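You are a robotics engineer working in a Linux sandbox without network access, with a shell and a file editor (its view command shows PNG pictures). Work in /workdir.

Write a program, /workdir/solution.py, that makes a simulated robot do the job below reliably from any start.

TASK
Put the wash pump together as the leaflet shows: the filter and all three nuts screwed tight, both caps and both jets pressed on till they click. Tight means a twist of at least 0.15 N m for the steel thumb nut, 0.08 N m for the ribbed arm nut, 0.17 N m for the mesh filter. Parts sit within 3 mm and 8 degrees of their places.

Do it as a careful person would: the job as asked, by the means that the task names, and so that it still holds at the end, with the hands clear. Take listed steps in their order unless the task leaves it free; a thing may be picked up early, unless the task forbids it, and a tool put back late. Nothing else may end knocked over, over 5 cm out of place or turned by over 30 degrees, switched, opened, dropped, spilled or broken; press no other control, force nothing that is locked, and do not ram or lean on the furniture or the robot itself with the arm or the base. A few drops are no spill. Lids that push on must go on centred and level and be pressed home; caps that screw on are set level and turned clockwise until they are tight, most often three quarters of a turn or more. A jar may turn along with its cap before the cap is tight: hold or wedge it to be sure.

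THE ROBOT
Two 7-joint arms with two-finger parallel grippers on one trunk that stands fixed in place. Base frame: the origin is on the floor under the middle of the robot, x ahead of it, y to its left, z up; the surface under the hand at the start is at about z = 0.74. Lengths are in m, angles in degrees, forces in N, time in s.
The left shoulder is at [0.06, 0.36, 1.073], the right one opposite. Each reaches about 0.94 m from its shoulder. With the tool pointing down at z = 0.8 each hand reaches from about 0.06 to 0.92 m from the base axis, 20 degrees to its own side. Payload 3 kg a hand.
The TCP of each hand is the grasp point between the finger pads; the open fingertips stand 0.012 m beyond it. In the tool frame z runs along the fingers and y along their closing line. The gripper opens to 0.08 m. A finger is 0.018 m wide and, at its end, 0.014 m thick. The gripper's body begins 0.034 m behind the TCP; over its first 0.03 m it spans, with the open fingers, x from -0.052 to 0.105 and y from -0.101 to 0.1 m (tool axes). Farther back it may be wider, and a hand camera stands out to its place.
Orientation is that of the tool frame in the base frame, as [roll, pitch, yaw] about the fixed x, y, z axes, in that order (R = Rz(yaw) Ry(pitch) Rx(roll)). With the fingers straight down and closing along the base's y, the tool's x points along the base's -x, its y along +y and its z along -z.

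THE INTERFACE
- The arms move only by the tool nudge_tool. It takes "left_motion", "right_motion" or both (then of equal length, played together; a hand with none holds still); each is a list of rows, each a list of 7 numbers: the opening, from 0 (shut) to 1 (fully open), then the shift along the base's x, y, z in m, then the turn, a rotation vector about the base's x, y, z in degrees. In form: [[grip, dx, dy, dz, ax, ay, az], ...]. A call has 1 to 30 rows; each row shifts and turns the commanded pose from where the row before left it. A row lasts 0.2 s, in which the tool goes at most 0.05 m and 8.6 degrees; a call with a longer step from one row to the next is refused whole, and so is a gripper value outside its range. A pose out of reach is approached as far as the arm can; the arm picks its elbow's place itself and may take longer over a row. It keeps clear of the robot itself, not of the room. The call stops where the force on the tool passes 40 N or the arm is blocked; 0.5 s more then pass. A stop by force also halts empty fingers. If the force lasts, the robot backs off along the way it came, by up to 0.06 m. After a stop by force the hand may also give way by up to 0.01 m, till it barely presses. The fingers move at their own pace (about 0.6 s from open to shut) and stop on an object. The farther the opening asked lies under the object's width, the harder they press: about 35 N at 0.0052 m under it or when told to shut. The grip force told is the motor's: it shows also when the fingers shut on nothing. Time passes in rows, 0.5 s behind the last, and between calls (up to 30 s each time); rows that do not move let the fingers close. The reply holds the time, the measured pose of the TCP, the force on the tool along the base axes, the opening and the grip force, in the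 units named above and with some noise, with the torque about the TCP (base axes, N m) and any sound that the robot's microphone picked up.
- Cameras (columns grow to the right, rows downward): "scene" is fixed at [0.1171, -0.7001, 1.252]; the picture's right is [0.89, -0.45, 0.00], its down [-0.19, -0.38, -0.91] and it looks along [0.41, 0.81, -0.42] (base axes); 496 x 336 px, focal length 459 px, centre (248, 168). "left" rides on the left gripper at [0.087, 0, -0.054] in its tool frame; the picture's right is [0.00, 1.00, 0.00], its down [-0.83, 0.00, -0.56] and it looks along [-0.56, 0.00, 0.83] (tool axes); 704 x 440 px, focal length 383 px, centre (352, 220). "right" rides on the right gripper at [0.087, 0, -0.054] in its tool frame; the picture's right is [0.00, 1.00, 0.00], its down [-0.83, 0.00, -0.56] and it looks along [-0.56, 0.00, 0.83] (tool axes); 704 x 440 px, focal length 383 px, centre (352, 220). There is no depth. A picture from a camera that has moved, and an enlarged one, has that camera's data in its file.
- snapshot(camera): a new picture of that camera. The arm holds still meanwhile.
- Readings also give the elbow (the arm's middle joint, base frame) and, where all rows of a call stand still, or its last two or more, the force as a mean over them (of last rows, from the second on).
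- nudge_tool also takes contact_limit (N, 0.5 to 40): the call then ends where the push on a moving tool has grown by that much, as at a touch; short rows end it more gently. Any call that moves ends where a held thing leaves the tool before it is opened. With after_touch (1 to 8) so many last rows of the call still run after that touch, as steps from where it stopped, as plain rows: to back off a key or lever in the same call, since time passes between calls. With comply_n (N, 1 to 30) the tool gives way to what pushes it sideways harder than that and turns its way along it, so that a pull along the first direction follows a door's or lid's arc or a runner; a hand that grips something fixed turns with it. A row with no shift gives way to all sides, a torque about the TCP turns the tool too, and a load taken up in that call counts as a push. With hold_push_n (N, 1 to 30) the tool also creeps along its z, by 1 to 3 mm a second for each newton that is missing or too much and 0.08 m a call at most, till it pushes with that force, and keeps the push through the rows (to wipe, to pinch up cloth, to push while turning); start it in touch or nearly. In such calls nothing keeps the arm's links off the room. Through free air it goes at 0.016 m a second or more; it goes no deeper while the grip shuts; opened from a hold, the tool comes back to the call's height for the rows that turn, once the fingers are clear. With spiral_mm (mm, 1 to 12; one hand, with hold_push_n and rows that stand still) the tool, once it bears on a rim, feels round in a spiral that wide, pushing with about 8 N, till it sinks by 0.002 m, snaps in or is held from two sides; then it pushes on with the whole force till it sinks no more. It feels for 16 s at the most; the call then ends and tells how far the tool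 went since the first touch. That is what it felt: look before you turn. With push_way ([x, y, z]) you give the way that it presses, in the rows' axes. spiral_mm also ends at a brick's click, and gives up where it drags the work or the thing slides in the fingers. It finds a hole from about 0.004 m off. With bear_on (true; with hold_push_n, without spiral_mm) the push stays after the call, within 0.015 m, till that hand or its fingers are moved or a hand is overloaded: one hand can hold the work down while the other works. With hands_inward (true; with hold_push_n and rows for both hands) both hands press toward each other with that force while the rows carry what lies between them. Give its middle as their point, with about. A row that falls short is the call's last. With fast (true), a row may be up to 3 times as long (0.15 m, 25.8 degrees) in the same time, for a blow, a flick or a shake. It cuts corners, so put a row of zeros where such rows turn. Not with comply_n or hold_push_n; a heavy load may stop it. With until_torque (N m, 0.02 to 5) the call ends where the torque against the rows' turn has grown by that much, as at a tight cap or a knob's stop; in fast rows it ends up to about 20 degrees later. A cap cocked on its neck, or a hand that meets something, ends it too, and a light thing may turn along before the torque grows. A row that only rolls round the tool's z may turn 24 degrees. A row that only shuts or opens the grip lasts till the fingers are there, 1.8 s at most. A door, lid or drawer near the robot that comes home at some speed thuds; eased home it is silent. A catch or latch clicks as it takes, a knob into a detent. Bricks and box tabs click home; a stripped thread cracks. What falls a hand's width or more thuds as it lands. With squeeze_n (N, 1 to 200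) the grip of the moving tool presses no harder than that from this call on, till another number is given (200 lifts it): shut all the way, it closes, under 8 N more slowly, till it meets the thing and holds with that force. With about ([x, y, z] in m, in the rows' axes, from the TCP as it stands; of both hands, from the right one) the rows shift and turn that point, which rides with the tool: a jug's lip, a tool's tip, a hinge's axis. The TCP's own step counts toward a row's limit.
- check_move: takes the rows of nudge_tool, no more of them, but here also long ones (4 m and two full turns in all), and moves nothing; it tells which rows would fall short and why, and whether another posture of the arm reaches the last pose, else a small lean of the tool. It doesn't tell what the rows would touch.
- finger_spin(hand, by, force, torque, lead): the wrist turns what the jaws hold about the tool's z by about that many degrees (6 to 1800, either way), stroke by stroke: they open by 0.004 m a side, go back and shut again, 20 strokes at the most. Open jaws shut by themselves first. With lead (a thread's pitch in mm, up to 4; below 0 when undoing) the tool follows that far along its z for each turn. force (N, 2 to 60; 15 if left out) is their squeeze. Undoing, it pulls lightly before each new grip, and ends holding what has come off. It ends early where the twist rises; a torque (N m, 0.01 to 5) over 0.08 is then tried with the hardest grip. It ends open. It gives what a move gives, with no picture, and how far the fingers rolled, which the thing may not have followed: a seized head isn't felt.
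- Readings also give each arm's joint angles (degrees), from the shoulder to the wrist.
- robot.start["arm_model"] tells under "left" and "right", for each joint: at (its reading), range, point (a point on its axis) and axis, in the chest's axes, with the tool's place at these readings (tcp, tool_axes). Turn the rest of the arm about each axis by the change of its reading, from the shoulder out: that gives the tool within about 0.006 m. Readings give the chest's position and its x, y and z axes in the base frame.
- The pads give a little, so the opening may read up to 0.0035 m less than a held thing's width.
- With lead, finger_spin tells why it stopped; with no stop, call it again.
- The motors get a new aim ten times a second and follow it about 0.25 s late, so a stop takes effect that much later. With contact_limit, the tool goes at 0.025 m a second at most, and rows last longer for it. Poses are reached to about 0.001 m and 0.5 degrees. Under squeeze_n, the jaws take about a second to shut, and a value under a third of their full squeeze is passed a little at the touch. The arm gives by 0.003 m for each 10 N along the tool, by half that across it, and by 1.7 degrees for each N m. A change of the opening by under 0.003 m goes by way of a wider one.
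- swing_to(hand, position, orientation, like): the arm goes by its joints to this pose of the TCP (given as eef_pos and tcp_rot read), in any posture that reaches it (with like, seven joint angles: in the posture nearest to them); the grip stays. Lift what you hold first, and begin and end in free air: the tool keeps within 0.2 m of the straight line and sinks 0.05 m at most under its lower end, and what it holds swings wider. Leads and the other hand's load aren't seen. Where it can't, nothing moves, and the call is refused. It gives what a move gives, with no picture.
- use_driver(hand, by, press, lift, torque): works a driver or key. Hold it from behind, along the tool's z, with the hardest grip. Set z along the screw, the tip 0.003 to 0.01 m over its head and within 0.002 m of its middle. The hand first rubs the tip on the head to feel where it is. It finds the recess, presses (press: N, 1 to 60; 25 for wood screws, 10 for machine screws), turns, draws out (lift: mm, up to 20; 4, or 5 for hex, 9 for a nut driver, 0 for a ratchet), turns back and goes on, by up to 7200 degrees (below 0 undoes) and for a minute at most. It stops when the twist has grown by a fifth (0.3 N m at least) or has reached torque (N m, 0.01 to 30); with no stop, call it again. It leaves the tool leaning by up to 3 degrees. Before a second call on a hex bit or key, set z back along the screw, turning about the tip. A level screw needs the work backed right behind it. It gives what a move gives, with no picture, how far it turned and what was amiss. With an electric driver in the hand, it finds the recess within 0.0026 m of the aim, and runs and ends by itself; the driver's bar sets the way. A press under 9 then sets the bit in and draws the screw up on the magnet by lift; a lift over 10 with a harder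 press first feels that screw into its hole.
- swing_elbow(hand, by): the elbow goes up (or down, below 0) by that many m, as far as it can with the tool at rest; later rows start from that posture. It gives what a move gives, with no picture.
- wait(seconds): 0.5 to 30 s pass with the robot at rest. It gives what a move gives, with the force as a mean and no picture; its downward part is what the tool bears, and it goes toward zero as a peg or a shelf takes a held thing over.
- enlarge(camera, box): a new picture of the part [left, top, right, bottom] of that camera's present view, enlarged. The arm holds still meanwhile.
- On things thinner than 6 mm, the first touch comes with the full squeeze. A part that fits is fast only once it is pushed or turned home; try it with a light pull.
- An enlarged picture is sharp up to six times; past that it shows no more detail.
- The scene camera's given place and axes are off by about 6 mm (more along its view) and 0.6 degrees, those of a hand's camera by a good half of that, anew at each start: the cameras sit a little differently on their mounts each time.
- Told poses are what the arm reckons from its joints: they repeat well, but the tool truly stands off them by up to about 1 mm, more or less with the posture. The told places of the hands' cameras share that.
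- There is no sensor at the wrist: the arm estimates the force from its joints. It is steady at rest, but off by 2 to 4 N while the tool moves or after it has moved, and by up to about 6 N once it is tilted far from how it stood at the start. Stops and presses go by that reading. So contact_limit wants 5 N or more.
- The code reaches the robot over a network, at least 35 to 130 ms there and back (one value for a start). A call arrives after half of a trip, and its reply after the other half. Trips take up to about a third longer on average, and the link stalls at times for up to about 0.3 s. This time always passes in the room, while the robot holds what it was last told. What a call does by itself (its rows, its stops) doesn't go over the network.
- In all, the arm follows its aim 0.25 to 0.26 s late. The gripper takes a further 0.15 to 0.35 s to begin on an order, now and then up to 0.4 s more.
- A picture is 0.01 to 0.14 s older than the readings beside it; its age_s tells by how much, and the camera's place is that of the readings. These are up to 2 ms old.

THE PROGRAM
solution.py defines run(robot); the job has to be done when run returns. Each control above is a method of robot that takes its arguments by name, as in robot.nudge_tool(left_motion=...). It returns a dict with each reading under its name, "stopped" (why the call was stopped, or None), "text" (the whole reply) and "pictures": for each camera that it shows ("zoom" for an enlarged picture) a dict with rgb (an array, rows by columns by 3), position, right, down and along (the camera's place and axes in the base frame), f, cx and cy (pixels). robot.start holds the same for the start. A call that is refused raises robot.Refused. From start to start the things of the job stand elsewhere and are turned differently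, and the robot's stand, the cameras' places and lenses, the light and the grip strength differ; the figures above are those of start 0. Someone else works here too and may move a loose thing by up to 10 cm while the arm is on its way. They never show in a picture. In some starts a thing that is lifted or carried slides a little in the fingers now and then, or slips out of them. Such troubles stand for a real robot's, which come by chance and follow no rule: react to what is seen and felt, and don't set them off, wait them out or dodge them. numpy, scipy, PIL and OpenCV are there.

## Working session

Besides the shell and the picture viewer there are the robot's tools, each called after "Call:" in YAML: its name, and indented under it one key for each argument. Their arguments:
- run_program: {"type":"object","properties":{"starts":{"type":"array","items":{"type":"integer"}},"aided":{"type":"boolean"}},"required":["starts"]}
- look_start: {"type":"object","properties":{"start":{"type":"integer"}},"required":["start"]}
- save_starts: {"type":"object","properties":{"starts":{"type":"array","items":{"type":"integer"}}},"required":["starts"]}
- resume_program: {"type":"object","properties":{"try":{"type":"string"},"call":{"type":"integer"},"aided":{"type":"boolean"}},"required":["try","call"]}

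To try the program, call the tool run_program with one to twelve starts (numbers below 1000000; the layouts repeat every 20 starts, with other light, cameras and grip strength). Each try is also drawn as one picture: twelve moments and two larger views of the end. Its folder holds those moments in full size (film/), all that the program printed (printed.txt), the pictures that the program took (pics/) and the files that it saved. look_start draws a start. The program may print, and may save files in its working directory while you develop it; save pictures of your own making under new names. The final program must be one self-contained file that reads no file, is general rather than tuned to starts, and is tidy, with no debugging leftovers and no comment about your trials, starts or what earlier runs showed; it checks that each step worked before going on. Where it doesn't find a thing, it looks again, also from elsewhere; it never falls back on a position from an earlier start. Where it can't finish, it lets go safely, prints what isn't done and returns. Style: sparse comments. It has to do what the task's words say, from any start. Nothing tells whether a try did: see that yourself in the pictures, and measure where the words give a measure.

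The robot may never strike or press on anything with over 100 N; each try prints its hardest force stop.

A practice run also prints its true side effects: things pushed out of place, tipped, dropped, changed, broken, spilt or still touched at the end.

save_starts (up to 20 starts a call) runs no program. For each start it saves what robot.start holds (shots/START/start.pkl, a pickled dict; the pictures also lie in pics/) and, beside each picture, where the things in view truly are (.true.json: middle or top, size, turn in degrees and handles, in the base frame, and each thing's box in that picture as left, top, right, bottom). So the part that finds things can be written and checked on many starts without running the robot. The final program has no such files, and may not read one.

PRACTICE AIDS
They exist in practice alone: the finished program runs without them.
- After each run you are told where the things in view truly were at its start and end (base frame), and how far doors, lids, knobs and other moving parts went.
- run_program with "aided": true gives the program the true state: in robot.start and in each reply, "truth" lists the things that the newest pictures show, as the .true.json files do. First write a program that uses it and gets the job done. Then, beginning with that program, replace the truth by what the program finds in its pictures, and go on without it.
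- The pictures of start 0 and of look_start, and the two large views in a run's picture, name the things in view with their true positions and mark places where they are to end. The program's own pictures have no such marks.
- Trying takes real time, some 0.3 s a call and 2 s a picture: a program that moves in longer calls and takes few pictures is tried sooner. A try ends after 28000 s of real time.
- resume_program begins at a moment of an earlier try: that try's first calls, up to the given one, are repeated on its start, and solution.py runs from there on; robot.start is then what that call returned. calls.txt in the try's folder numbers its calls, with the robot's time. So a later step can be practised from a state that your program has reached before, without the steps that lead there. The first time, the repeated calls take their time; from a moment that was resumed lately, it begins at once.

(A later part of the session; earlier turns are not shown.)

```bash
cd /workdir && cat src/f_job.py | head -520
```

```text
# ---------------------------------------------------------------- the job

@dataclass
class Step:
    """Heights are those of the part's foot, in the frame of its base."""
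    name: str
    base: str
    site: tuple
    entry: float            # where it first meets the base
    stop: float             # how far the hand lowers it
    home: float
    hold: float             # the height of the grasp point over the foot
    width: float
    squeeze: float
    snaps: bool = False
    pitch: float = 0.0
    torque: float = 0.0
    spare: float = 6.0      # by how much the fingers open to let go


AXIS = (0.0, 0.0)
STEPS = [
    Step("seal", "housing", SHAFT, 46, 18.3, 12, 13.3, 22, 15, spare=3.5),
    Step("impeller", "housing", SHAFT, 46, 20, 20, 22.5, 16, 25),
    Step("impeller cap", "housing", SHAFT, 46, 41.2, 40, 14, 15, 25, snaps=True),
    Step("cover", "housing", SHAFT, 50, 30, 30, 54, 18, 30),
    *[Step("thumb nut", "housing", stud, 48, 40, 34, 20, 23.7, 35, pitch=1.0, torque=0.15) for stud in STUDS],
    Step("valve", "housing", SEAT, 38, 14, 14, 38, 10, 20),
    Step("valve cap", "housing", SEAT, 38, 32, 30, 22, 31, 35, snaps=True),
    Step("filter", "housing", SUMP, 30, 13, 10, 45, 52, 16, pitch=6.0, torque=0.17),
    Step("strainer", "filter", AXIS, 46, 26, 26, 38.5, 16, 25),
    Step("thrust ring", "cover", AXIS, 76, 40, 40, 13.5, 30, 25),
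    Step("spray arm", "cover", AXIS, 76, 50, 50, 14, 34, 30),
    Step("arm nut", "cover", AXIS, 76, 74.7, 66, 16, 29.4, 17, pitch=1.5, torque=0.08),
    *[Step("jet", "spray arm", at, 17, 9, 10, 14.5, 16, 35, snaps=True) for at in PEGS],
]
ARM = next(step for step in STEPS if step.name == "spray arm")
YAWS = np.arange(-150.0, 151, 5)
TRIES = 7


def upright(pose, z=None):
    return frame(pose[0, 3], pose[1, 3], pose[2, 3] if z is None else z, heading(pose))


def relocate(things, pose):
    """Gives the first thing that pose, and takes the others along."""
    change = pose @ inv(things[0].pose)
    for thing in things:
        thing.pose = change @ thing.pose


class Job:
    def __init__(self, robot):
        readings = dict(robot.start)
        self.robot, self.hands = robot, [Hand(robot, name, readings) for name in ("right", "left")]
        self.hand, self.todo = self.hands[1], list(STEPS)
        self.pump, self.loose, self.mistaken = [], [], []
        self.terrain, self.surveys, self.stale, self.fresh = None, 0, True, False
        self.held, self.grasp, self.grasp_seen, self.placed = None, None, None, None
        self.unloaded = 0.0

    # ------------------------------------------------ getting about

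    def tops(self, but=None):
        return np.vstack([self.terrain.tops] + [thing.tops for thing in self.pump + self.loose if thing is not but])

    def travel(self, goal, opening=None):
        """Goes up, across at a safe height and down to the goal."""
        hand, heights = self.hand, [TABLE + 150]
        if hand.is_at(moved(goal, (0, 0, hand.position[2] - goal[2, 3]))):
            heights = [goal[2, 3]]
        elif self.terrain:
            load = (self.held.shape.half.max(), -self.grasp[2, 3]) if self.held else (0, 0)
            tops, pose, heights = self.tops(), hand.aim, []
            for shift, turn in [REST] + hand.rows_to(goal, pace=20):
                pose = moved(pose, shift, turn)
                heights.append(safe_height(tops, pose, max(hand.opening, opening or 0), load))
        start, end, over = (moved(pose, (0, 0, max(height - pose[2, 3], 0)))
                            for pose, height in ((hand.aim, max(heights)), (goal, max(heights)), (goal, heights[-1])))
        if start[2, 3] > hand.aim[2, 3] + 1:
            self.go(start)
        hand.follow(True)
        hand.opening = hand.opening if opening is None else opening
        self.check(hand.move(end))
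        if not hand.is_at(end):
            self.go(moved(hand.aim, (0, 0, 50)))
            hand.swing(moved(end, (0, 0, 50)))
        if hand.position[2] > over[2, 3] + 30:
            self.go(over)
        if not hand.is_at(goal):
            self.go(goal, contact_limit=15)

    def go(self, goal, **options):
        for _ in range(2):
            self.check(self.hand.move(goal, **options))
            if self.hand.is_at(goal):
                return
        raise Trouble("the arm does not reach")

    def check(self, reply=None):
        if self.held and self.hand.gap < self.todo[0].width - 5:
            self.let_go(self.todo[0])
            raise Trouble("it left the fingers")
        if reply and reply["stopped"]:
            raise Trouble("the hand met something")

    def use(self, hand):
        if hand is not self.hand:
            self.travel(self.hand.rest)
            self.hand = hand

    # ------------------------------------------------ finding things

    def survey(self):
        """Looks over the table with both hands, from other places each time."""
        y, yaw = [(200, 0), (150, -25), (230, 25)][self.surveys % 3]
        self.surveys += 1
        views = {}
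        for hand in self.hands if not self.terrain else sorted(self.hands, key=lambda hand: hand is not self.hand):
            self.use(hand)
            views[hand] = []
            for x in (740, 570, 400):
                self.travel(aimed_at((x, y * hand.side, TABLE), 420, yaw * hand.side, 22), 80)
                views[hand].append(hand.look())
        self.find_housing(list(views.values()))
        for hand in reversed(self.hands):
            if not hand.calibrated:
                self.use(hand)
                self.calibrate()
        self.find_parts(list(views.values()))
        self.terrain = Terrain(sum(views.values(), []), self.pump + self.loose)
        self.stale = False

    def find_housing(self, groups):
        shape, found = SHAPES["housing"], []
        for views in groups:
            for _, pose in spot(views, "housing", 2):
                view = max(views, key=lambda view: view.shows(apply(pose, shape.edges[:, :3])).sum())
                found.append(self.match_housing(view, pose, 14, (-3, 0, 3, 177, 180, 183)))
        pose, share = max(found, key=lambda match: match[1])
        if share < 0.35:
            raise Trouble("the housing is not to be seen")
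        self.pump = self.pump or [Thing("housing", pose)]
        relocate(self.pump, upright(pose, TABLE))

    def match_housing(self, view, pose, span, turns):
        rotor = self.rotor()
        shape = Assembly([thing for thing in self.pump if thing not in rotor]) if self.pump else SHAPES["housing"]
        screens = self.load(view) + [(thing.shape, pose @ inv(self.pump[0].pose) @ thing.pose) for thing in rotor]
        pose = search(view, shape, pose, span, turns, screens)
        if not view.hand.calibrated:
            pose = fit([view], shape, pose, (6, 6, 6, 0.5, 0.5, 2), 6.0, screens)[0]
        return fit([view], shape, pose, (3, 3, 1.5, 0.3, 0.3, 1.5), 2.5, screens)

    def rotor(self):
        return [thing for thing in self.pump if thing.name in ("spray arm", "jet")]

    def load(self, view):
        return [(self.held.shape, view.tool @ self.grasp)] if self.held else []

    def calibrate(self):
        """Finds how the camera sits on the hand, from views of the housing."""
        hand, housing, views = self.hand, self.pump[0].pose, []
        middle = apply(housing, (0, 0, DECK))
        for turn, pitch, aside in ((100, 0, 0), (55, 22, 30), (20, 0, -30), (-15, -10, 30), (-50, 12, -30), (-85, 0, 0)):
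            yaw = hand.easy_yaw(middle) + hand.side * turn
            self.travel(aimed_at(middle, 215, yaw, pitch) @ frame(y=aside), 80)
            views.append(hand.look())

        def unpack(x):
            return moved(MOUNT, x[:3], x[3:6]), moved(housing, x[6:9], (0, 0, x[9]))

        def misfit(x):
            mount, pose = unpack(x)
            deck, out = pose @ frame(z=DECK), [x[:3] / 3, x[3:6] / 0.4, x[8:9] + housing[2, 3] - TABLE]
            for tool, seen in sights:
                seen = tool @ mount @ seen
                out += [(seen[:3, 3] - deck[:3, 3]) / 0.25, turn_between(deck, seen) / 0.1]
            return np.concatenate(out)

        for span in (14, 3, 2):
            matches = [(view, *self.match_housing(view, housing, span, (-2, 0, 2))) for view in views]
            best = max(share for _, _, share in matches)
            sights = [(view.tool, inv(view.camera) @ pose @ frame(z=DECK))
                      for view, pose, share in matches if share > max(0.4, 0.75 * best)]
            result = least_squares(misfit, np.zeros(10), loss="soft_l1")
            hand.mount, housing = unpack(result.x)
        if len(sights) < 5 or abs(result.fun).max() > 14:
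            hand.mount = MOUNT
            raise Trouble("the views of the housing do not agree")
        hand.calibrated = True
        relocate(self.pump, housing)

    def find_parts(self, groups):
        names = [step.name for step in self.todo[bool(self.placed):]]
        for view in sum(groups, []):
            view.masked = silhouettes(view, self.pump, 1)
        found = [(score, name, pose, views) for name in set(names) for views in groups for score, pose in spot(views, name)]
        self.loose = []
        for score, name, pose, views in sorted(found, key=lambda entry: -entry[0]):
            others = self.pump[:1] + self.loose + [thing for thing in self.mistaken if thing.name == name]
            if score > 0.08 and name in names and not any(other.covers(pose[:3, 3], 6) for other in others):
                names.remove(name)
                self.loose.append(Thing(name, pose))

    def sight(self, part, view, span):
        """Updates the pose of a part on the table; tells whether it is there."""
        shape = part.shape
        turns = {0: [0], 90: range(0, 90, 3), 180: (-6, -3, 0, 3, 6)}[shape.period]
        screens = [thing for thing in self.pump + self.loose if thing is not part and norm(thing.place - part.place) < 160]
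        pose = search(view, shape, part.pose, span, turns, screens) if span else part.pose
        pose, share = fit([view], shape, pose, (3, 3, 0.4, 0.05, 0.05, 3 * bool(shape.period)), 2.0, screens)
        if share > 0.4:
            part.pose = upright(pose)
        return share > 0.4

    def sight_pump(self, span):
        view = self.hand.look()
        pose, share = self.match_housing(view, upright(self.pump[0].pose), span, (-2, 0, 2))
        if share < 0.5:
            wide = self.match_housing(view, upright(self.pump[0].pose), 30, range(-20, 21, 3))
            pose, share = max((pose, share), wide, key=lambda match: match[1])
        if share < 0.35:
            raise Trouble("the housing is not where it was")
        relocate(self.pump, upright(pose))
        if self.rotor():
            self.sight_arm(view)

    def sight_arm(self, view):
        """Finds how the spray arm has turned on its spindle."""
        arm, cover = self.rotor()[0], next(thing for thing in self.pump if thing.name == "cover")
        screens = [thing for thing in self.pump if thing.name in ("arm nut", "jet")] + self.load(view)
        start = frame(*apply(cover.pose, (0, 0, ARM.home)), heading(arm.pose))
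        for turns in (range(-2, 3), range(-16, 17), np.arange(-90, 90, 1.5)):
            pose = search(view, arm.shape, start, 2, turns, screens)
            pose, share = fit([view], arm.shape, pose, (0.2, 0.2, 0.3, 0.1, 0.1, 2), 2.0, screens)
            if share > 0.55:
                relocate(self.rotor(), upright(pose))
                return
        raise Trouble("the spray arm is not to be made out")

    # ------------------------------------------------ choosing hands and yaws

    def base(self, step):
        return next(thing for thing in self.pump if thing.name == step.base)

    def site(self, step, z):
        return apply(self.base(step).pose, (*step.site, z))

    def pick_yaw(self, hand, step, part):
        """The best yaw to take the part with, and its merit."""
        easy = hand.easy_yaw(part.place)
        rooms = clearances(self.tops(part), part.place + [0, 0, step.hold], step.width + 12, easy + YAWS, part.shape.radius)
        if step.name == "spray arm":
            rooms -= 0.3 * np.maximum(abs(wrap(easy + YAWS - heading(part.pose), 180)) - 5, 0)
        merits = rooms - (YAWS / 90) ** 2 - hand.strain(part.place)
        return easy + YAWS[merits.argmax()], merits.max()

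    def place_yaws(self, hand, step):
        """The yaws from which to fit the part, with the room at each; a screw needs room for its strokes."""
        point = self.site(step, min(step.stop, step.home + 3) + step.hold)
        yaws = hand.easy_yaw(point) + YAWS
        rooms = clearances(self.tops(), point, step.width + step.spare, yaws, 0 if step.pitch else 8)
        if step.pitch:
            rooms = np.lib.stride_tricks.sliding_window_view(np.pad(rooms, 6, constant_values=-9), 13).min(1)
        dx, dy, _ = self.pump[0].place - point
        outward = np.minimum(dx * np.cos(np.radians(yaws)) + dy * np.sin(np.radians(yaws)) + 40, 0)
        return yaws, rooms, rooms - (YAWS / 90) ** 2 - hand.strain(point) + 0.03 * outward

    def sweep(self, step):
        """The first and the last yaw of a clockwise stroke."""
        yaws, rooms, merits = self.place_yaws(self.hand, step)
        enough = min(rooms[merits.argmax()], 6)
        first = last = merits.argmax()
        for _ in range(12):
            first += rooms[min(first + 1, len(yaws) - 1)] >= enough
            last -= rooms[max(last - 1, 0)] >= enough
        return yaws[first] + 30, yaws[last] - 30

    def fetch(self, step):
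        """Takes the step's part with a hand that can fit it; the other hand brings it near if need be."""
        for _ in range(2):
            parts = [thing for thing in self.loose if thing.name == step.name]
            if not parts:
                self.mistaken = []
                raise Trouble(f"no {step.name} is to be seen")
            fitting = {hand: self.place_yaws(hand, step)[2].max() for hand in self.hands}
            taking = {(hand, part): self.pick_yaw(hand, step, part)[1] for hand in self.hands for part in parts}
            fitter, taker, part = max(((fitter, *pair) for fitter in self.hands for pair in taking),
                                      key=lambda plan: fitting[plan[0]] + taking[plan[1:]] - 7 * (plan[0] is not plan[1]))
            self.use(taker)
            self.pick(step, part)
            if taker is fitter:
                return
            self.put_down(step)
        raise Trouble(f"no hand both takes and fits the {step.name}")

    # ------------------------------------------------ taking and leaving

    def pick(self, step, part):
        hand = self.hand

        def above(height):
            return frame(*part.place[:2], part.place[2] + step.hold + height, yaw)

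        yaw = self.pick_yaw(hand, step, part)[0]
        self.travel(above(110 - step.hold + part.shape.height / 2), step.width + 12)
        view = hand.look()
        if not self.sight(part, view, 12):
            self.mistaken.append(part)
            raise Trouble(f"the {step.name} is not where it was")
        if self.terrain.changed(view, self.pump + self.loose, part.place) and not self.fresh:
            raise Trouble("something has moved")
        yaw = self.pick_yaw(hand, step, part)[0]
        self.travel(above(part.shape.height + 32 - step.hold))
        for height, span in ((0, 4), (None, 0)):
            if not self.sight(part, hand.look(corners(*part), 8), span):
                raise Trouble(f"the {step.name} is not where it was")
            if height is not None:
                self.go(above(height), contact_limit=10)
        hand.grip(0, squeeze_n=step.squeeze)
        if not -4.5 < hand.gap - step.width < 1.5:
            hand.grip(step.width + 12)
            raise Trouble(f"the fingers did not close on the {step.name}")
        self.loose.remove(part)
        self.take_hold(part)

    def take_hold(self, part):
        """Notes how the part sits in the fingers, which have centred it between them."""
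        self.held, self.grasp = part, inv(self.hand.pose) @ part.pose
        self.grasp[1, 3] = 0
        self.grasp_seen = self.see_grasp(self.grasp, (0,))[0]
        self.grasp[1, 3] = self.grasp_seen[1, 3]

    def see_grasp(self, grasp, drops):
        shape = self.held.shape
        view = self.hand.look(corners(shape, self.hand.pose @ grasp), 6).from_hand()
        slack = (0.03, 0.5, 1.0, 0.1, 0.3, 1.0 * bool(shape.period))
        fits = [fit([view], shape, moved(grasp, (0, 0, -drop)), slack, 1.5) for drop in drops]
        return max(fits, key=lambda match: match[1])

    def check_grasp(self):
        """Follows a part that has slid in the fingers."""
        seen, share = self.see_grasp(self.grasp_seen, (0, 2, 4, -2))
        shift, turn = seen[:3, 3] - self.grasp_seen[:3, 3], turn_between(self.grasp_seen, seen)
        if share > 0.3 and (norm(shift) > 0.7 or norm(turn) > 1.5):
            self.grasp, self.grasp_seen = moved(self.grasp, shift, turn), seen

    def carrying(self, point, yaw):
        """The hand's pose that has the held part upright, with its foot at the point."""
        return frame(*point, yaw + heading(self.grasp)) @ inv(self.grasp)

    def let_go(self, step):
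        hand, part = self.hand, self.held
        part.pose, self.held = hand.pose @ self.grasp, None
        hand.grip(step.width + step.spare)
        if norm(part.place[:2] - self.site(step, 0)[:2]) < 8:
            self.placed = part
            self.pump.append(part)
        return part

    def put_down(self, step):
        """Stands the held part on a free piece of the mat that both hands reach."""
        hand, shape, cells = self.hand, self.held.shape, self.terrain.cells
        room = self.terrain.room(self.pump + self.loose)
        far = np.max([norm(cells[..., :2] - other.shoulder, axis=2) for other in self.hands], axis=0)
        merit = np.minimum(room - shape.half.max(), 55) - 0.5 * np.maximum(far - 700, 0) - 0.02 * abs(cells[..., 0] - 450)
        spot = Thing(step.name, frame(*cells[np.unravel_index(merit.argmax(), merit.shape)]))
        yaws = hand.easy_yaw(spot.place) + YAWS
        merits = clearances(self.tops(), spot.place + [0, 0, step.hold], step.width + 12, yaws) - (YAWS / 90) ** 2
        for k, yaw in enumerate(yaws):
            spot.pose = frame(*spot.place, yaw + heading(self.grasp))
            cols, rows = np.int32((spot.tops[:, :2] - AREA[0]) / Terrain.CELL + 0.5).T
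            merits[k] += min(room[np.clip(rows, 0, room.shape[0] - 1), np.clip(cols, 0, room.shape[1] - 1)].min(), 20)
        yaw = yaws[merits.argmax()]
        self.travel(self.carrying(spot.place + [0, 0, 12], yaw))
        self.check_grasp()
        hand.move(self.carrying(spot.place - [0, 0, 2], yaw), pace=2, contact_limit=6)
        part = self.let_go(step)
        part.pose = upright(part.pose, TABLE)
        self.loose.append(part)

    # ------------------------------------------------ fitting

    def fitting_yaw(self, step):
        if step.pitch:
            return self.sweep(step)[0]
        yaws, _, merits = self.place_yaws(self.hand, step)
        period = self.held.shape.period
        if period:
            merits = merits - 50 * (abs(wrap(yaws + heading(self.grasp) - heading(self.pump[0].pose), period)) > 2.6)
        return yaws[merits.argmax()]

    def goal(self, step, z, yaw):
        if self.held.shape.period:
            yaw += wrap(heading(self.pump[0].pose) - yaw - heading(self.grasp), self.held.shape.period)
        return self.carrying(self.site(step, z), yaw)

    def depth(self, step):
        """The height of the held part's foot on its base."""
        return (inv(self.base(step).pose) @ self.hand.pose @ self.grasp)[2, 3]

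    def insert(self, step):
        """Lowers the held part onto its place, as far as it goes without force."""
        hand = self.hand
        pump_top = max(thing.tops[:, 2].max() for thing in self.pump) - self.base(step).place[2]
        self.travel(self.goal(step, pump_top + 25, self.fitting_yaw(step)))
        self.sight_pump(12)
        yaw = self.fitting_yaw(step)
        self.travel(self.goal(step, step.entry + 15, yaw))
        for attempt in range(3):
            self.sight_pump(3)
            self.check_grasp()
            self.go(self.goal(step, step.entry + 3, yaw))
            hand.clicked, self.unloaded = False, hand.force[2]
            hand.move(self.goal(step, step.stop - 0.7, yaw), pace=2, contact_limit=6)
            if not self.is_in(step) and (attempt or step.pitch):
                hand.play([REST] * 3, hold_push_n=8, spiral_mm=2 + attempt)
                self.lift(step.stop - 0.7 - self.depth(step), 2)
            if self.is_in(step) or not self.draw_off(step):
                return
        raise Trouble(f"the {step.name} does not go on")

    def draw_off(self, step):
        """Lifts the held part off its place, unless it holds fast there."""
        depth = self.depth(step)
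        if self.lift(step.entry + 6 - depth, 3)["stopped"] and self.depth(step) < step.entry + 3:
            self.lift(depth - self.depth(step), 2)
            return False
        self.go(moved(self.hand.aim, (0, 0, step.entry + 15 - self.depth(step))))
        self.hand.follow(True)
        return True

    def is_in(self, step):
        self.check()
        return self.hand.clicked or self.depth(step) < step.stop + 1.8

    def lift(self, by, pace):
        """Moves up or down till the hand feels resistance."""
        return self.hand.move(moved(self.hand.aim, (0, 0, by)), pace=pace, contact_limit=6)

    def press(self):
        """Pushes down, harder and harder, till it clicks."""
        hand = self.hand
        for _ in range(12):
            if hand.clicked or hand.force[2] - self.unloaded > 27:
                break
            hand.play([((0, 0, -1.2), REST[1]), REST, REST])
        hand.play([((0, 0, 0.25 * max(hand.force[2] - self.unloaded, 0)), REST[1])])
        return hand.clicked

    def press_with_fingertips(self, step):
        hand = self.hand
        yaws, _, merits = self.place_yaws(hand, step)
        top = self.placed.place + [0, 0, self.placed.shape.height + 12]
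        self.travel(frame(*top + [0, 0, 8], yaws[merits.argmax()]), 0)
        hand.clicked, self.unloaded = False, hand.force[2]
        self.lift(-10, 2)
        self.press()

    def screw(self, step, over):
        """Turns the part down, stroke by stroke, till it has resisted twice with more than its torque."""
        hand, resisted = self.hand, 0
        first, last = self.sweep(step)
        angle, opening = first - last, step.width + step.spare
        lead = step.pitch * angle / 360

        def start(left):
            return frame(*self.site(step, step.home + max(left, min(over, 3)) + step.hold), first)

        def roll(by, pace):
            count = int(np.ceil(abs(by) / pace))
            return [(REST[0], (0, 0, by / count))] * count

        self.travel(start(over), opening)
        for left in over - lead * np.arange(int((over + 1.2) / lead) + 4):
            if left - lead > 0.6:
                sink = start(left - lead)[:3, 3] - start(left)[:3, 3]
                rows = [(*REST, 0), *roll(-angle, 24), (sink, REST[1]), (*REST, opening), *roll(angle, 24), REST]
                self.check(hand.play(rows, squeeze_n=step.squeeze))
                continue
            hand.grip(0, squeeze_n=step.squeeze)
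            stopped = hand.play(roll(-angle, 12), until_torque=max(step.torque + 0.03, 0.16))["stopped"]
            resisted = resisted + 1 if stopped else 0
            if resisted >= 2 and first - hand.yaw < 30:
                # The fingers slip before the twist can do harm.
                hand.play(roll(-20, 7))
                hand.grip(opening)
                return True
            self.check(hand.play([(*REST, opening), *roll(first - hand.yaw + 0.01, 24), REST]))
            self.go(start(left))
        return over < 0.5

    def inspect(self, step):
        """Looks at the placed part from above; returns how far it stands over its home."""
        hand, part = self.hand, self.placed
        point = self.site(step, step.home + part.shape.height + 50)
        yaw = hand.yaw if norm(hand.position[:2] - point[:2]) < 8 else self.sweep(step)[0]
        self.travel(frame(*point, yaw), step.width + step.spare)
        self.sight_pump(3)
        view = hand.look(corners(part.shape, frame(*self.site(step, step.stop), heading(part.pose))), 14)
        screens = [thing for thing in self.pump if thing is not part]
        slack, best = (0.3, 0.3, 2, 0.5, 0.5, 2 * bool(part.shape.period)), (None, 0.0)
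        for z in np.arange(step.home, step.entry + 2, 2.0):
            match = fit([view], part.shape, frame(*self.site(step, z), heading(part.pose)), slack, 1.5, screens)
            best = max(best, match, key=lambda match: match[1])
            if best[1] > 0.5 and z > step.stop:
                break
        if best[1] < 0.35:
            self.pump.remove(part)
            self.placed = None
            raise Trouble(f"the {step.name} is not on the pump")
        over = (inv(self.base(step).pose) @ best[0])[2, 3] - step.home
        part.pose = frame(*self.site(step, step.home + over * (over > 1)), heading(best[0]))
        return over

    def set_on(self, step):
```

```bash
cd /workdir && sed -n 520,620p src/f_job.py; cat src/a_geom.py
```

```text
    def set_on(self, step):
        hand = self.hand
        self.insert(step)
        if step.snaps:
            self.press()
        if step.pitch:
            first, last = self.sweep(step)
            point, lead = (hand.aim @ self.grasp)[:3, 3], np.array([0, 0, step.pitch / 360])
            hand.move(*(self.carrying(point - lead * (first - yaw), yaw) for yaw in np.linspace(first, last, 7)[1:]))
        self.let_go(step)

    def grip_placed(self, step):
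        yaws, _, merits = self.place_yaws(self.hand, step)
        self.travel(frame(*self.placed.place + [0, 0, step.hold], yaws[merits.argmax()]), step.width + step.spare)
        self.hand.grip(0, squeeze_n=step.squeeze)

    def set_on_anew(self, step):
        part = self.placed
        self.grip_placed(step)
        self.pump.remove(part)
        self.placed = None
        self.take_hold(part)
        self.check()
        if self.draw_off(step):
            self.set_on(step)
        else:
            self.let_go(step)

    def askew(self):
        """The turn that would bring the spray arm into line with the housing."""
        return wrap(heading(self.pump[0].pose) - heading(self.rotor()[0].pose), 180)

    def line_up_arm(self, step):
        hand, arm, turn = self.hand, self.rotor()[0].pose, self.askew()
        self.grip_placed(step)
        hand.move(*(arm @ frame(yaw=k * turn) @ inv(arm) @ hand.aim for k in (0.25, 0.5, 0.75, 1)), contact_limit=8)
        hand.grip(step.width + step.spare)
        relocate(self.rotor(), arm @ frame(yaw=turn))

    def finish(self, step):
        """Checks the placed part, and brings it home if it is not there yet."""
        tight, pressed, before = not step.pitch, False, np.inf
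        for _ in range(6):
            over = self.inspect(step)
            loose_play = max(step.stop - step.home, 1) + 2.5 if step.snaps or step.pitch else 1.5
            if over > loose_play or step.pitch and over > max(before - 0.5, 1.5):
                self.set_on_anew(step)
                before = np.inf
            elif step.snaps and not (self.hand.clicked or pressed and over < 0.5):
                self.press_with_fingertips(step)
                pressed = True
            elif not tight or step.pitch and over > 1:
                tight, before = self.screw(step, max(over, 0)), over
            elif step.base == "spray arm" and abs(self.askew()) > 2.5:
                self.line_up_arm(step)
            else:
                return
        raise Trouble(f"the {step.name} does not go home")

    def do(self, step):
        self.placed = None
        for _ in range(TRIES):
            try:
                if self.held:
                    self.put_down(step)
                self.fresh, hand = self.stale, self.hand
                if self.stale:
                    self.survey()
                if self.placed:
                    self.use(hand)
                else:
                    self.fetch(step)
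                    self.set_on(step)
                self.finish(step)
                return True
            except (Trouble, self.robot.Refused) as trouble:
                print(f"{step.name}: {trouble}")
                self.stale = True
        return False

    def withdraw(self):
        """Leaves what the hand holds on the mat, if it can, and takes the hand away."""
        for action in (lambda: self.held and self.put_down(self.todo[0]), lambda: self.held and self.let_go(self.todo[0]),
                       lambda: self.travel(self.hand.rest)):
            try:
                action()
            except (Trouble, self.robot.Refused) as trouble:
                print(f"Withdrawing: {trouble}")

    def run(self):
        while self.todo and self.do(self.todo[0]):
            self.todo.pop(0)
        self.withdraw()
        print("Not done: " + ", ".join(step.name for step in self.todo) if self.todo else "The pump is put together.")


def run(robot):
    Job(robot).run()
"""Puts the wash pump together. Lengths are in mm and angles in degrees, except at the robot's interface."""
import copy
import re
from dataclasses import dataclass
from functools import cached_property

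import cv2
import numpy as np
from scipy.optimize import least_squares
from scipy.spatial.transform import Rotation

TABLE = 740.0


class Trouble(Exception):
    """A step went wrong and has to be tried anew."""


def frame(x=0.0, y=0.0, z=0.0, yaw=0.0, pitch=0.0):
    pose = np.eye(4)
    pose[:3, :3] = Rotation.from_euler("yz", [pitch, yaw], degrees=True).as_matrix()
    pose[:3, 3] = x, y, z
    return pose


def moved(pose, shift=(0, 0, 0), turn=(0, 0, 0)):
    """The pose shifted, and turned about its own origin, along its parent's axes."""
    out = pose.copy()
    out[:3, :3] = Rotation.from_rotvec(turn, degrees=True).as_matrix() @ pose[:3, :3]
    out[:3, 3] += shift
    return out


def apply(pose, points):
    return np.asarray(points, float) @ pose[:3, :3].T + pose[:3, 3]


def turn_between(start, end):
    return Rotation.from_matrix(end[:3, :3] @ start[:3, :3].T).as_rotvec(degrees=True)


def heading(pose):
    return np.degrees(np.arctan2(pose[1, 0], pose[0, 0]))


def tilt(pose):
    return np.degrees(np.arccos(np.clip(pose[2, 2], -1, 1)))


def wrap(angle, period=360.0):
    return (angle + period / 2) % period - period / 2


inv = np.linalg.inv
norm = np.linalg.norm


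# ---------------------------------------------------------------- shapes

def arc(x, y, z, radius, start=0.0, end=360.0):
    """Points on a level arc, with their tangents."""
    count = int(np.clip(radius * 4, 16, 72) * (end - start) / 360) + 1
    a = np.radians(start + (end - start) * (np.arange(count) + 0.5) / count)
    return np.stack([x + radius * np.cos(a), y + radius * np.sin(a), z + 0 * a, -np.sin(a), np.cos(a), 0 * a], 1)


def line(start, end):
    start, way = np.array(start, float), np.subtract(end, start)
    count = int(np.clip(norm(way) / 1.2, 2, 50))
    points = start + np.outer((np.arange(count) + 0.5) / count, way)
    return np.hstack([points, np.tile(way / norm(way), (count, 1))])


class Lathe:
    """A solid of revolution, from its outline as (radius, height) pairs."""
    CELL = 0.1

    def __init__(self, outline, at=(0.0, 0.0)):
        self.outline, self.at = np.array(outline, float), np.array(at, float)
        cells = np.round((self.outline + [0, 1]) / self.CELL).astype(np.int32)
        grid = cv2.fillPoly(np.zeros(cells.max(0)[::-1] + 3, np.uint8), [cells], 1)
        self.grid = cv2.erode(grid, np.ones((3, 3), np.uint8)) > 0
        self.creases = [arc(*at, z, r) for r, z in dict.fromkeys(outline) if r > 0]

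    def holds(self, points):
        r = np.hypot(points[..., 0] - self.at[0], points[..., 1] - self.at[1]) / self.CELL + 0.5
        z = (points[..., 2] + 1) / self.CELL + 0.5
        rows, cols = self.grid.shape
        return self.grid[np.clip(z, 0, rows - 1).astype(int), np.minimum(r, cols - 1).astype(int)]

    def contours(self, eye):
        dx, dy = eye[:2] - self.at
        found = []
        for (r1, z1), (r2, z2) in zip(self.outline, self.outline[1:]):
            if z2 - z1 < 1.6 or min(r1, r2) == 0:
                continue
            cosine = (r1 + (r2 - r1) / (z2 - z1) * (eye[2] - z1)) / max(np.hypot(dx, dy), 1e-6)
            for side in (1, -1) if abs(cosine) < 1 else ():
                a = np.arctan2(dy, dx) + side * np.arccos(cosine)
                out = np.array([np.cos(a), np.sin(a)])
                found.append(line((*(self.at + r1 * out), z1), (*(self.at + r2 * out), z2)))
        return found


class Shape:
    """The edges and the volume of a thing that stands upright on z = 0."""

    def __init__(self, lathes, edges=(), solid=None, half=None, period=0):
        self.lathes, self.solid, self.period = lathes, solid, period
        self.edges = np.vstack([c for lathe in lathes for c in lathe.creases] + list(edges))
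        self.radius = lathes[0].outline[:, 0].max()
        self.height = max(lathe.outline[:, 1].max() for lathe in lathes)
        self.half = np.array(half or (self.radius, self.radius), float)

    def holds(self, points):
        inside = self.solid(points[..., 0], points[..., 1], points[..., 2]) if self.solid else False
        for lathe in self.lathes:
            inside = inside | lathe.holds(points)
        return inside

    @cached_property
    def tops(self):
        """Points all over the upper surface."""
        axes = [np.linspace(0.3 - half, half - 0.3, int(half / 1.2) + 2) for half in self.half]
        points = np.stack(np.meshgrid(*axes, np.arange(self.height - 0.3, 0, -1.0)), -1)
        points = points.reshape(-1, *points.shape[2:])
        inside = self.holds(points)
        return points[np.arange(len(points)), inside.argmax(1)][inside.any(1)] + [0, 0, 0.3]

    def edges_from(self, eye):
        return np.vstack([self.edges] + [c for lathe in self.lathes for c in lathe.contours(eye)])

    def hides(self, points, eye):
        near, far, ways = cross_box(points, eye, [*-self.half, 0], [*self.half, self.height])
        hidden = far > near
        near, far = near[hidden, None], far[hidden, None]
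        steps = near + (far - near) * np.linspace(0, 1, 28) ** 1.7
        hidden[hidden] = self.holds(points[hidden, None] + steps[..., None] * ways[hidden, None]).any(1)
        return hidden


def cross_box(points, eye, low, high):
    """Where the rays from the points to the eye enter and leave a box."""
    ways = eye - points
    length = norm(ways, axis=1)
    ways = ways / length[:, None] + 1e-9
    ends = np.stack([(np.array(low) - points) / ways, (np.array(high) - points) / ways])
    return np.maximum(ends.min(0).max(1), 0.3), np.minimum(ends.max(0).min(1), length), ways


def ring(outer, inner, height, lead=0.8):
    return Lathe([(inner, 0), (outer, 0), (outer, height - 0.4), (outer - 0.4, height),
                  (inner + lead, height), (inner, height - lead), (inner, 0)])


def peg(radius, foot, top, bevel, at=(0.0, 0.0)):
    return Lathe([(0, foot), (radius, foot), (radius, top - bevel), (radius - bevel, top), (0, top)], at)


DECK = 30.0
SHAFT, SUMP, SEAT = (-35.0, 0.0), (55.0, -24.0), (62.0, 42.0)
STUDS = [(-35.0, 48.0), (-35.0, -48.0)]
WELLS = [(SHAFT, 29.0, 12.0), (SUMP, 26.4, 10.0)]
PEGS = [(82.0, 0.0), (-82.0, 0.0)]


def housing_shape():
    def solid(x, y, z):
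        inside = np.maximum(abs(x) - 94.9, abs(y) - 62.9) + np.maximum(z - DECK + 1.5, 0) < 0
        for at, radius, floor in WELLS + [(SEAT, 8.4, 20.0)]:
            inside &= (np.hypot(x - at[0], y - at[1]) > radius + 0.1 + np.maximum(z - DECK + 1, 0)) | (z < floor - 0.1)
        shaft = (np.maximum(abs(x - SHAFT[0]), abs(y)) < 3.2) & (z < 39)
        outlet = (np.hypot(x - SEAT[0], z - 14) < 9) & (abs(y - 73) < 10)
        return inside & (z < DECK - 0.1) | shaft | outlet

    edges = [arc(*at, z, r) for at, radius, floor in WELLS
             for z, r in ((DECK, radius + 1), (DECK - 1, radius), (floor, radius))]
    for side in (1, -1):
        for inset, z in ((0, DECK - 1.5), (1.5, DECK)):
            edges.append(line((-85, side * (63 - inset), z), (85, side * (63 - inset), z)))
            edges.append(line((side * (95 - inset), -53, z), (side * (95 - inset), 53, z)))
    seat = Lathe([(8.4, DECK), (12, DECK), (12, 37.5), (11.5, 38), (9.4, 38), (8.4, 37), (8.4, DECK)], SEAT)
    posts = [peg(2.9, DECK, 48, 0.7, at) for at in STUDS] + [peg(3.4, 39, 45.7, 0.6, SHAFT)]
    return Shape([seat] + posts, edges, solid, (95, 83), 360)


def cover_shape():
    def solid(x, y, z):
        r = np.hypot(x, abs(y) - 48)
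        return (z < 3.7) & (r > 3.6) & ((r < 9.9) | (abs(x) < 8.9) & (abs(y) < 48))

    edges = []
    for side in (1, -1):
        edges.append(arc(0, side * 48, 3.8, 3.5))
        for z in (0, 3.8):
            edges.append(arc(0, side * 48, z, 10, side * 90 - 110, side * 90 + 110))
            edges += [line((x, side * 33, z), (x, side * 43, z)) for x in (9, -9)]
    body = Lathe([(0, 0), (33, 0), (33, 3.8), (29, 3.8), (29, 11), (13, 25), (13, 39.3), (12.3, 40), (9, 40),
                  (9, 63.8), (8.2, 64.6), (6, 64.6), (6, 75), (5, 76), (0, 76)])
    return Shape([body], edges, solid, (33, 58), 180)


def arm_shape():
    def solid(x, y, z):
        return (z < 9.0) & (abs(x) > 12) & (abs(x) < 99.5) & (abs(y) < 12.2 - abs(x) * 0.035)

    edges = []
    for side in (1, -1):
        edges += [arc(side * x, side * y, 10, 1.4) for x, y in ((28, 3), (43, -3), (58, 3))]
        for z in (1, 9.1):
            edges += [line((side * 16, k * 11.8, z), (side * 92, k * 9.15, z)) for k in (1, -1)]
            edges.append(line((side * 99.8, -4, z), (side * 99.8, 4, z)))
    hub = Lathe([(9.4, 0), (17, 0), (17, 14.6), (16.6, 15), (9.4, 15), (9.4, 0)])
    return Shape([hub] + [peg(4.5, 10, 17, 0.5, at) for at in PEGS], edges, solid, (100, 17), 180)


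def impeller_shape():
    edges = [line(*apply(frame(yaw=a), [(3.6, -3.6, 20), (3.6, 3.6, 20)])) for a in range(0, 360, 90)] * 4
    for a in range(0, 360, 45):
        for dx, dy in ((0.53, -0.84), (-0.53, 0.84)):
            edges.append(line(*apply(frame(yaw=a), [(12.1 + dx, dy, 8.6), (23.9 + dx, 7.5 + dy, 8.6)])))
    return Shape([Lathe([(0, 0), (25, 0), (25, 2), (8, 2), (8, 19.5), (7.5, 20), (0, 20)])], edges, period=90)


SHAPES = {
    "housing": housing_shape(),
    "seal": Shape([ring(11, 5.4, 8)]),
    "impeller": impeller_shape(),
    "impeller cap": Shape([peg(7.5, 0, 9.7, 0.45)]),
    "cover": cover_shape(),
    "thumb nut": Shape([Lathe([(3.3, 0), (7, 0), (7, 8), (11.8, 8), (11.8, 17.5), (11.3, 18), (3.3, 18), (3.3, 0)])]),
    "valve": Shape([Lathe([(0, 0), (7.2, 0), (8, 0.8), (8, 13.2), (7.2, 14), (5, 14), (5, 33.2), (4.2, 34), (0, 34)])]),
    "valve cap": Shape([peg(15.4, 0, 24, 0.55)]),
    "filter": Shape([Lathe([(0, 0), (26, 0), (26, 7.1), (26, 31.5), (26, 45.4), (25.5, 45.9), (23.7, 45.9),
                            (23, 45.2), (23, 3), (0, 3)])]),
    "strainer": Shape([Lathe([(0, 0), (22.3, 0), (22.3, 20), (25.5, 20), (25.5, 22.4), (25, 22.9), (19.3, 22.9),
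                              (19.3, 3), (4, 3), (4, 25), (8, 25), (8, 36.6), (7, 37.6), (0, 37.6)])]),
    "thrust ring": Shape([ring(15, 9.4, 10)]),
    "spray arm": arm_shape(),
    "arm nut": Shape([Lathe([(0, 0), (14.75, 0), (14.75, 14.4), (14.15, 15), (0, 15)])]),
    "jet": Shape([Lathe([(0, 0), (7.6, 0), (8, 0.4), (8, 10.2), (7.05, 12.3), (0, 13)])], [arc(0, 0, 13, 1.5)]),
}


class Thing:
    def __init__(self, name, pose):
        self.name, self.shape, self.pose = name, SHAPES[name], pose

    def __iter__(self):
        return iter((self.shape, self.pose))

    @property
    def place(self):
        return self.pose[:3, 3]

    @property
    def tops(self):
        return apply(self.pose, self.shape.tops)

    def covers(self, point, margin):
        hull = cv2.convexHull(np.float32(self.tops[:, :2]))
        return cv2.pointPolygonTest(hull, (float(point[0]), float(point[1])), True) > -margin


class Assembly:
    """Things that are fitted together, as one shape in the frame of the first."""

    def __init__(self, things):
        self.parts = [(thing.shape, inv(things[0].pose) @ thing.pose) for thing in things]

    def edges_from(self, eye):
        found = [(shape.edges_from(apply(inv(pose), eye)), pose) for shape, pose in self.parts]
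        return np.vstack([np.hstack([apply(pose, edges[:, :3]), edges[:, 3:] @ pose[:3, :3].T]) for edges, pose in found])

    def hides(self, points, eye):
        return np.any([shape.hides(apply(inv(pose), points), apply(inv(pose), eye)) for shape, pose in self.parts], axis=0)
```

```bash
cd /workdir && cat src/b_view.py src/c_hand.py
```

```text
# ---------------------------------------------------------------- seeing

# A hand's frame is its tool frame turned over: z is up, and x points away from the camera.
FLIP = np.diag([-1.0, 1.0, -1.0, 1.0])
MOUNT = np.array([[0, 0.8269, 0.5624, -86.6], [1, 0, 0, 0], [0, 0.5624, -0.8269, 54.0], [0, 0, 0, 1]])
WIDTH, HEIGHT, FOCUS = 704, 440, 382.6


def sample(image, uv):
    uv = np.asarray(uv, np.float32)
    return cv2.remap(image, uv[..., 0], uv[..., 1], cv2.INTER_LINEAR, borderMode=cv2.BORDER_REPLICATE)


def edge_field(image, floor):
    """Each pixel's edge direction as a doubled angle, of length near 1 where the edge is clear."""
    gx = cv2.Sobel(image, cv2.CV_32F, 1, 0, scale=1 / 8)
    gy = cv2.Sobel(image, cv2.CV_32F, 0, 1, scale=1 / 8)
    xx, xy, yy = (gx * gx).sum(2), (gx * gy).sum(2), (gy * gy).sum(2)
    return np.dstack([xx - yy, 2 * xy]) / (xx + yy + floor ** 2)[..., None]


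def doubled(normals):
    return np.stack([normals[..., 0] ** 2 - normals[..., 1] ** 2, 2 * normals[..., 0] * normals[..., 1]], -1)


class View:
    """A picture from a hand's camera."""

    def __init__(self, hand, picture):
        self.hand, self.tool, self.gap = hand, hand.pose, hand.gap
        self.rgb, self.f = np.asarray(picture["rgb"]), picture["f"]
        self.centre = np.array([picture["cx"], picture["cy"]]) - 0.5
        self.masked = np.zeros(self.rgb.shape[:2], np.uint8)
        self.image = cv2.GaussianBlur(self.rgb.astype(np.float32), (0, 0), 0.8)
        self.grain = max(float(np.median(norm(self.image[::3, 1::3][:, :200] - self.image[::3, ::3][:, :200], axis=2))), 0.5)

    @property
    def camera(self):
        return self.tool @ self.hand.mount

    @cached_property
    def tints(self):
        """Each pixel's brightness, red and blue against the mat's, as logarithms."""
        logs = np.log(self.image + 12)
        green = logs[..., 1] - (logs[..., 0] + logs[..., 2]) / 2
        mat = (green > 0.075) & (green < 0.22)
        logs = logs - np.median(logs[mat] if mat.any() else logs[0], axis=0)
        return np.dstack([logs.mean(2), logs[..., 0] - logs[..., 1], logs[..., 2] - logs[..., 1]])

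    @cached_property
    def open_pixels(self):
        """The pixels that no finger covers."""
        rows, cols = self.rgb.shape[:2]
        rays = grid((2, 2), (cols, rows), 4, 0.0)
        rays = np.dstack([(rays[..., :2] - self.centre) / self.f, np.ones(rays.shape[:2])]) * 300
        shown = self.shows(apply(self.camera, rays.reshape(-1, 3)), 2.5).reshape(rays.shape[:2])
        return cv2.resize(shown.astype(np.uint8), (cols, rows), interpolation=cv2.INTER_NEAREST)

    def from_hand(self):
        """This view in the hand's own frame."""
        view = copy.copy(self)
        view.tool = np.eye(4)
        return view

    def aim_point(self):
        """Where the camera's axis meets the table."""
        camera = self.camera
        return camera[:2, 3] + camera[:2, 2] * (TABLE - camera[2, 3]) / camera[2, 2]

    def project(self, points):
        local = apply(inv(self.camera), points)
        return self.centre + self.f * local[..., :2] / np.maximum(local[..., 2:], 1.0)

    def pixel(self, point):
        """The size of a pixel at that point."""
        return max(apply(inv(self.camera), point)[2], 30.0) / self.f

    def shows(self, points, margin=0.5):
        """Which points lie in the picture and not behind a finger."""
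        uv = self.project(points)
        seen = (uv > 3).all(1) & (uv < np.array(self.rgb.shape[1::-1]) - 4).all(1)
        local, eye = apply(inv(self.tool), points), self.hand.mount[:3, 3]
        for half, inner, outer, low, high in ((9, 0, 15, -12, 5), (10, 7, 21, 5, 14), (11, 10, 27, 14, 40)):
            for side in (1, -1):
                ys = sorted([side * (self.gap / 2 + inner - margin), side * (self.gap / 2 + outer + margin)])
                near, far, _ = cross_box(local, eye, [-half - margin, ys[0], low - margin], [half + margin, ys[1], high])
                seen &= far <= near
        return seen

    def edges_of(self, shape, pose, screens=()):
        """The shape's edge points that this view should show, in the shape's frame."""
        eye = self.camera[:3, 3]
        edges = shape.edges_from(apply(inv(pose), eye))
        edges = edges[self.shows(apply(pose, edges[:, :3]))]
        for other, place in [(shape, pose), *screens]:
            edges = edges[~other.hides(apply(inv(place) @ pose, edges[:, :3]), apply(inv(place), eye))]
        return edges

    def trace(self, edges, pose):
        """Pixels of edge points, and the edges' normals in the picture."""
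        uv = self.project(apply(pose, edges[:, :3]))
        along = self.project(apply(pose, edges[:, :3] + 0.1 * edges[:, 3:])) - uv
        along /= norm(along, axis=1, keepdims=True) + 1e-9
        return uv, np.stack([along[:, 1], -along[:, 0]], 1)

    def nearest_edges(self, uv, normals, reach):
        """How far along each normal the picture has an edge, in pixels; nan where it has none."""
        steps = np.arange(-np.ceil(reach) - 1, np.ceil(reach) + 1.1, 0.5)
        lines = uv[:, None] + steps[:, None] * normals[:, None]
        along = 1.5 * np.stack([-normals[:, 1], normals[:, 0]], 1)[:, None]
        left, middle, right = (sample(self.image, lines + k * along) for k in (-1, 0, 1))
        profile = (left + middle + right) / 3
        slope = norm(profile[:, 2:] - profile[:, :-2], axis=2)
        skew = norm(left - right, axis=2)[:, 2:-2] / 3
        before, here, after, steps = slope[:, :-2], slope[:, 1:-1], slope[:, 2:], steps[2:-2]
        peaks = (here >= before) & (here > after) & (here > 2.2 * self.grain) & (skew < 0.55 * here)
        merit = peaks * np.sqrt(here) * np.exp(-0.5 * (steps / (0.6 * reach)) ** 2)
        best = np.arange(len(uv)), merit.argmax(1)
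        bend = np.minimum(before[best] - 2 * here[best] + after[best], -1e-6)
        return np.where(peaks[best], steps[best[1]] + 0.25 * (before[best] - after[best]) / bend, np.nan)


def search(view, shape, pose, span, turns=(0.0,), screens=()):
    """The best match of the shape among level shifts of up to span and the given turns."""
    pixel = view.pixel(pose[:3, 3])
    step = max(span / 14, pixel)
    field = cv2.GaussianBlur(edge_field(view.image, 3 * view.grain + 2), (0, 0), 0.6 * step / pixel)
    ticks = np.arange(-np.ceil(span / step), np.ceil(span / step) + 1) * step
    shifts = np.stack(np.meshgrid(ticks, ticks, [0.0]), -1).reshape(-1, 3)
    best, best_pose = -1.0, pose
    for turn in turns:
        trial = pose @ frame(yaw=turn)
        edges = view.edges_of(shape, trial, screens)
        if len(edges) < 20:
            continue
        edges = edges[::len(edges) // 160 + 1]
        normals = view.trace(edges, trial)[1]
        uv = view.project(apply(trial, edges[:, :3]) + shifts[:, None])
        scores = (sample(field, uv) * doubled(normals)).sum(2).mean(1)
        if scores.max() > best:
            best, best_pose = scores.max(), moved(trial, shifts[scores.argmax()])
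    return best_pose


def fit(views, shape, pose, slack, reach=2.0, screens=()):
    """Pulls the shape's edges onto the pictures'. slack tells how far the pose may be off: three shifts
    and three turns along the base's axes. Returns the pose and the share of the edges that were found."""
    slack = np.maximum(slack, 1e-4)
    total, share = np.zeros(6), 0.0
    for turn, span in enumerate(np.geomspace(reach, 0.25, 7)):
        now = moved(pose, total[:3], total[3:])
        if turn % 3 == 0:
            seen = [(view, view.edges_of(shape, now, screens)) for view in views]
            seen = [(view, edges) for view, edges in seen if len(edges) >= 12]
        if not seen:
            return pose, 0.0
        rows, gaps, spans = [], [], []
        for view, edges in seen:
            pixel = view.pixel(now[:3, 3])
            uv, normals = view.trace(edges, now)
            nudged = [view.project(apply(moved(now, d[:3], d[3:]), edges[:, :3])) for d in 0.01 * np.eye(6)]
            rows.append(((np.stack(nudged) - uv) * normals).sum(2).T * pixel / 0.01)
            gaps.append(view.nearest_edges(uv, normals, max(span / pixel, 1.2)) * pixel)
            spans.append(np.full(len(edges), max(span, 1.2 * pixel)))
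        rows, gaps, spans = np.vstack(rows), np.concatenate(gaps), np.concatenate(spans)
        found, step = np.isfinite(gaps), np.zeros(6)
        rows, gaps, spans = rows[found], gaps[found], spans[found]
        for _ in range(5):
            weights = 4000 / len(found) / (1 + ((gaps - rows @ step) / (0.4 * spans)) ** 2)
            step = np.linalg.solve(rows.T @ (rows * weights[:, None]) + np.diag(slack ** -2),
                                   rows.T @ (weights * gaps) - total / slack ** 2)
        total += step
        share = np.sum(abs(gaps - rows @ step) < 0.8 * spans) / len(found)
    return moved(pose, total[:3], total[3:]), share


# ---------------------------------------------------------------- moving

REST = ((0, 0, 0), (0, 0, 0))


class Hand:
    """One arm with its gripper and camera."""

    def __init__(self, robot, name, readings):
        self.robot, self.name, self.readings = robot, name, readings
        self.side = 1 if name == "left" else -1
        self.shoulder = 1000 * np.array(robot.start["arm_model"][name]["point"][0][:2])
        self.mount, self.calibrated, self.clicked = MOUNT, False, False
        self.rest = frame(380, 500 * self.side, TABLE + 320)
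        self.opening, self.yaw, self.aim = self.gap, 0.0, self.pose

    @property
    def pose(self):
        pose = np.eye(4)
        pose[:3, :3] = Rotation.from_euler("xyz", self.readings[self.name + "_tcp_rot"], degrees=True).as_matrix()
        pose[:3, 3] = self.position
        return pose @ FLIP

    @property
    def position(self):
        return 1000 * np.array(self.readings[self.name + "_eef_pos"])

    @property
    def gap(self):
        return 1000 * self.readings[self.name + "_finger_gap"]

    @property
    def force(self):
        return np.array(self.readings[self.name + "_ft_force"])

    def distance(self, point):
        return norm(np.asarray(point)[:2] - self.shoulder)

    def strain(self, point):
        """How unwillingly the arm works at that point."""
        distance = self.distance(point)
        return 0.004 * distance + 0.003 * max(distance - 730, 0) ** 2 + 0.001 * max(300 - distance, 0) ** 2

    def easy_yaw(self, point):
        """The yaw at that point which puts the wrist in the middle of its range."""
        dx, dy = np.asarray(point)[:2] - self.shoulder
        return np.degrees(np.arctan2(dy, dx)) - 45 * self.side

    def call(self, control, **arguments):
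        reply = getattr(self.robot, control)(**arguments)
        self.readings.update({key: value for key, value in reply.items() if key.startswith(("left_", "right_"))})
        for sound in re.findall(r"snap|pop", " ".join(re.findall(r"heard:.*", reply["text"]))):
            self.clicked = sound == "snap"
        return reply

    def play(self, rows, **options):
        """Runs rows of (shift, turn), or of (shift, turn, opening)."""
        table = []
        for shift, turn, *opening in rows:
            self.opening = float(np.clip(opening[0] if opening else self.opening, 0, 80))
            table.append([self.opening / 80, *(np.array(shift) / 1000).tolist(), *np.array(turn, float).tolist()])
        for first in range(0, len(table), 30):
            reply = self.call("nudge_tool", **{self.name + "_motion": table[first:first + 30]}, **options)
            for shift, turn, *_ in rows[first:first + 30]:
                self.aim = moved(self.aim, shift, turn)
            self.follow(reply["stopped"] or options.keys() & {"hold_push_n", "comply_n"})
            if reply["stopped"]:
                break
        return reply

    def follow(self, anew):
        """Keeps track of the commanded pose: sticking joints scatter the measured one around it."""
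        pose = self.pose
        shift, turn = pose[:3, 3] - self.aim[:3, 3], turn_between(self.aim, pose)
        gain = 1.0 if anew or norm(shift) > 2.5 or norm(turn) > 2 else 0.2
        self.aim = moved(self.aim, gain * shift, gain * turn)
        wrist = self.readings[self.name + "_joint angles"][6]
        guess = self.easy_yaw(pose[:3, 3]) + self.side * (wrist + 45)
        self.yaw = guess + wrap(heading(pose) - guess)

    def rows_to(self, *poses, pace=48.0):
        """Rows through the poses; each yaw is reached the way that the wrist can go."""
        rows, pose, yaw = [], self.aim, self.yaw
        for goal in poses:
            easy = self.easy_yaw(goal[:3, 3])
            spin = wrap(heading(goal) - yaw)
            if abs(yaw + spin - easy) > 165:
                spin = easy + wrap(heading(goal) - easy) - yaw
            lean = turn_between(moved(pose, turn=(0, 0, spin)), goal)
            shift = goal[:3, 3] - pose[:3, 3]
            count = int(max(norm(shift) / pace, np.hypot(spin, norm(lean)) / 8.2)) + 1
            start = pose
            for k in np.arange(1, count + 1) / count:
                step = moved(moved(start, turn=(0, 0, spin)), turn=k * lean)
                step = moved(step, k * shift, (0, 0, (k - 1) * spin))
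                rows.append((step[:3, 3] - pose[:3, 3], turn_between(pose, step)))
                pose = step
            yaw += spin
        return rows

    def move(self, *poses, opening=None, pace=48.0, **options):
        if opening is not None:
            self.opening = min(opening, 80.0)
        return self.play(self.rows_to(*poses, pace=pace) + [REST] * (not options), **options)

    def is_at(self, pose):
        return norm(self.position - pose[:3, 3]) < 4 and norm(turn_between(self.pose, pose)) < 3

    def swing(self, pose):
        angles = Rotation.from_matrix((pose @ FLIP)[:3, :3]).as_euler("xyz", degrees=True)
        self.call("swing_to", hand=self.name, position=(pose[:3, 3] / 1000).tolist(), orientation=angles.tolist())
        self.follow(True)

    def grip(self, opening, **options):
        return self.play([(*REST, opening)], **options)

    def look(self, points=None, margin=6.0):
        """A picture, enlarged to the given points if there are any."""
        if points is not None:
            local = apply(inv(self.pose @ self.mount), points)
            uv = np.array([WIDTH, HEIGHT]) / 2 + FOCUS * local[:, :2] / np.maximum(local[:, 2:], 1)
            size = np.ptp(uv, axis=0) + 2 * margin * FOCUS / max(local[:, 2].min(), 30)
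            size = np.array([WIDTH, HEIGHT]) * max(size[0] / WIDTH, size[1] / HEIGHT, 0.25)
            if size[0] < 0.9 * WIDTH:
                corner = np.clip((uv.min(0) + uv.max(0) - size) / 2, 0, np.array([WIDTH, HEIGHT]) - size)
                box = [int(v) for v in (*corner, *(corner + size))]
                return View(self, self.call("enlarge", camera=self.name, box=box)["pictures"]["zoom"])
        return View(self, self.call("snapshot", camera=self.name)["pictures"][self.name])


def aimed_at(point, distance, yaw, pitch=0.0):
    """The hand's pose that has the point in the middle of the picture."""
    pose = frame(yaw=yaw, pitch=pitch)
    return moved(pose, np.asarray(point) - apply(pose @ MOUNT, (0, 0, distance)))


def corners(shape, pose):
    x, y = shape.half
    return apply(pose, [(i * x, j * y, z) for i in (1, -1) for j in (1, -1) for z in (0, shape.height)])
```

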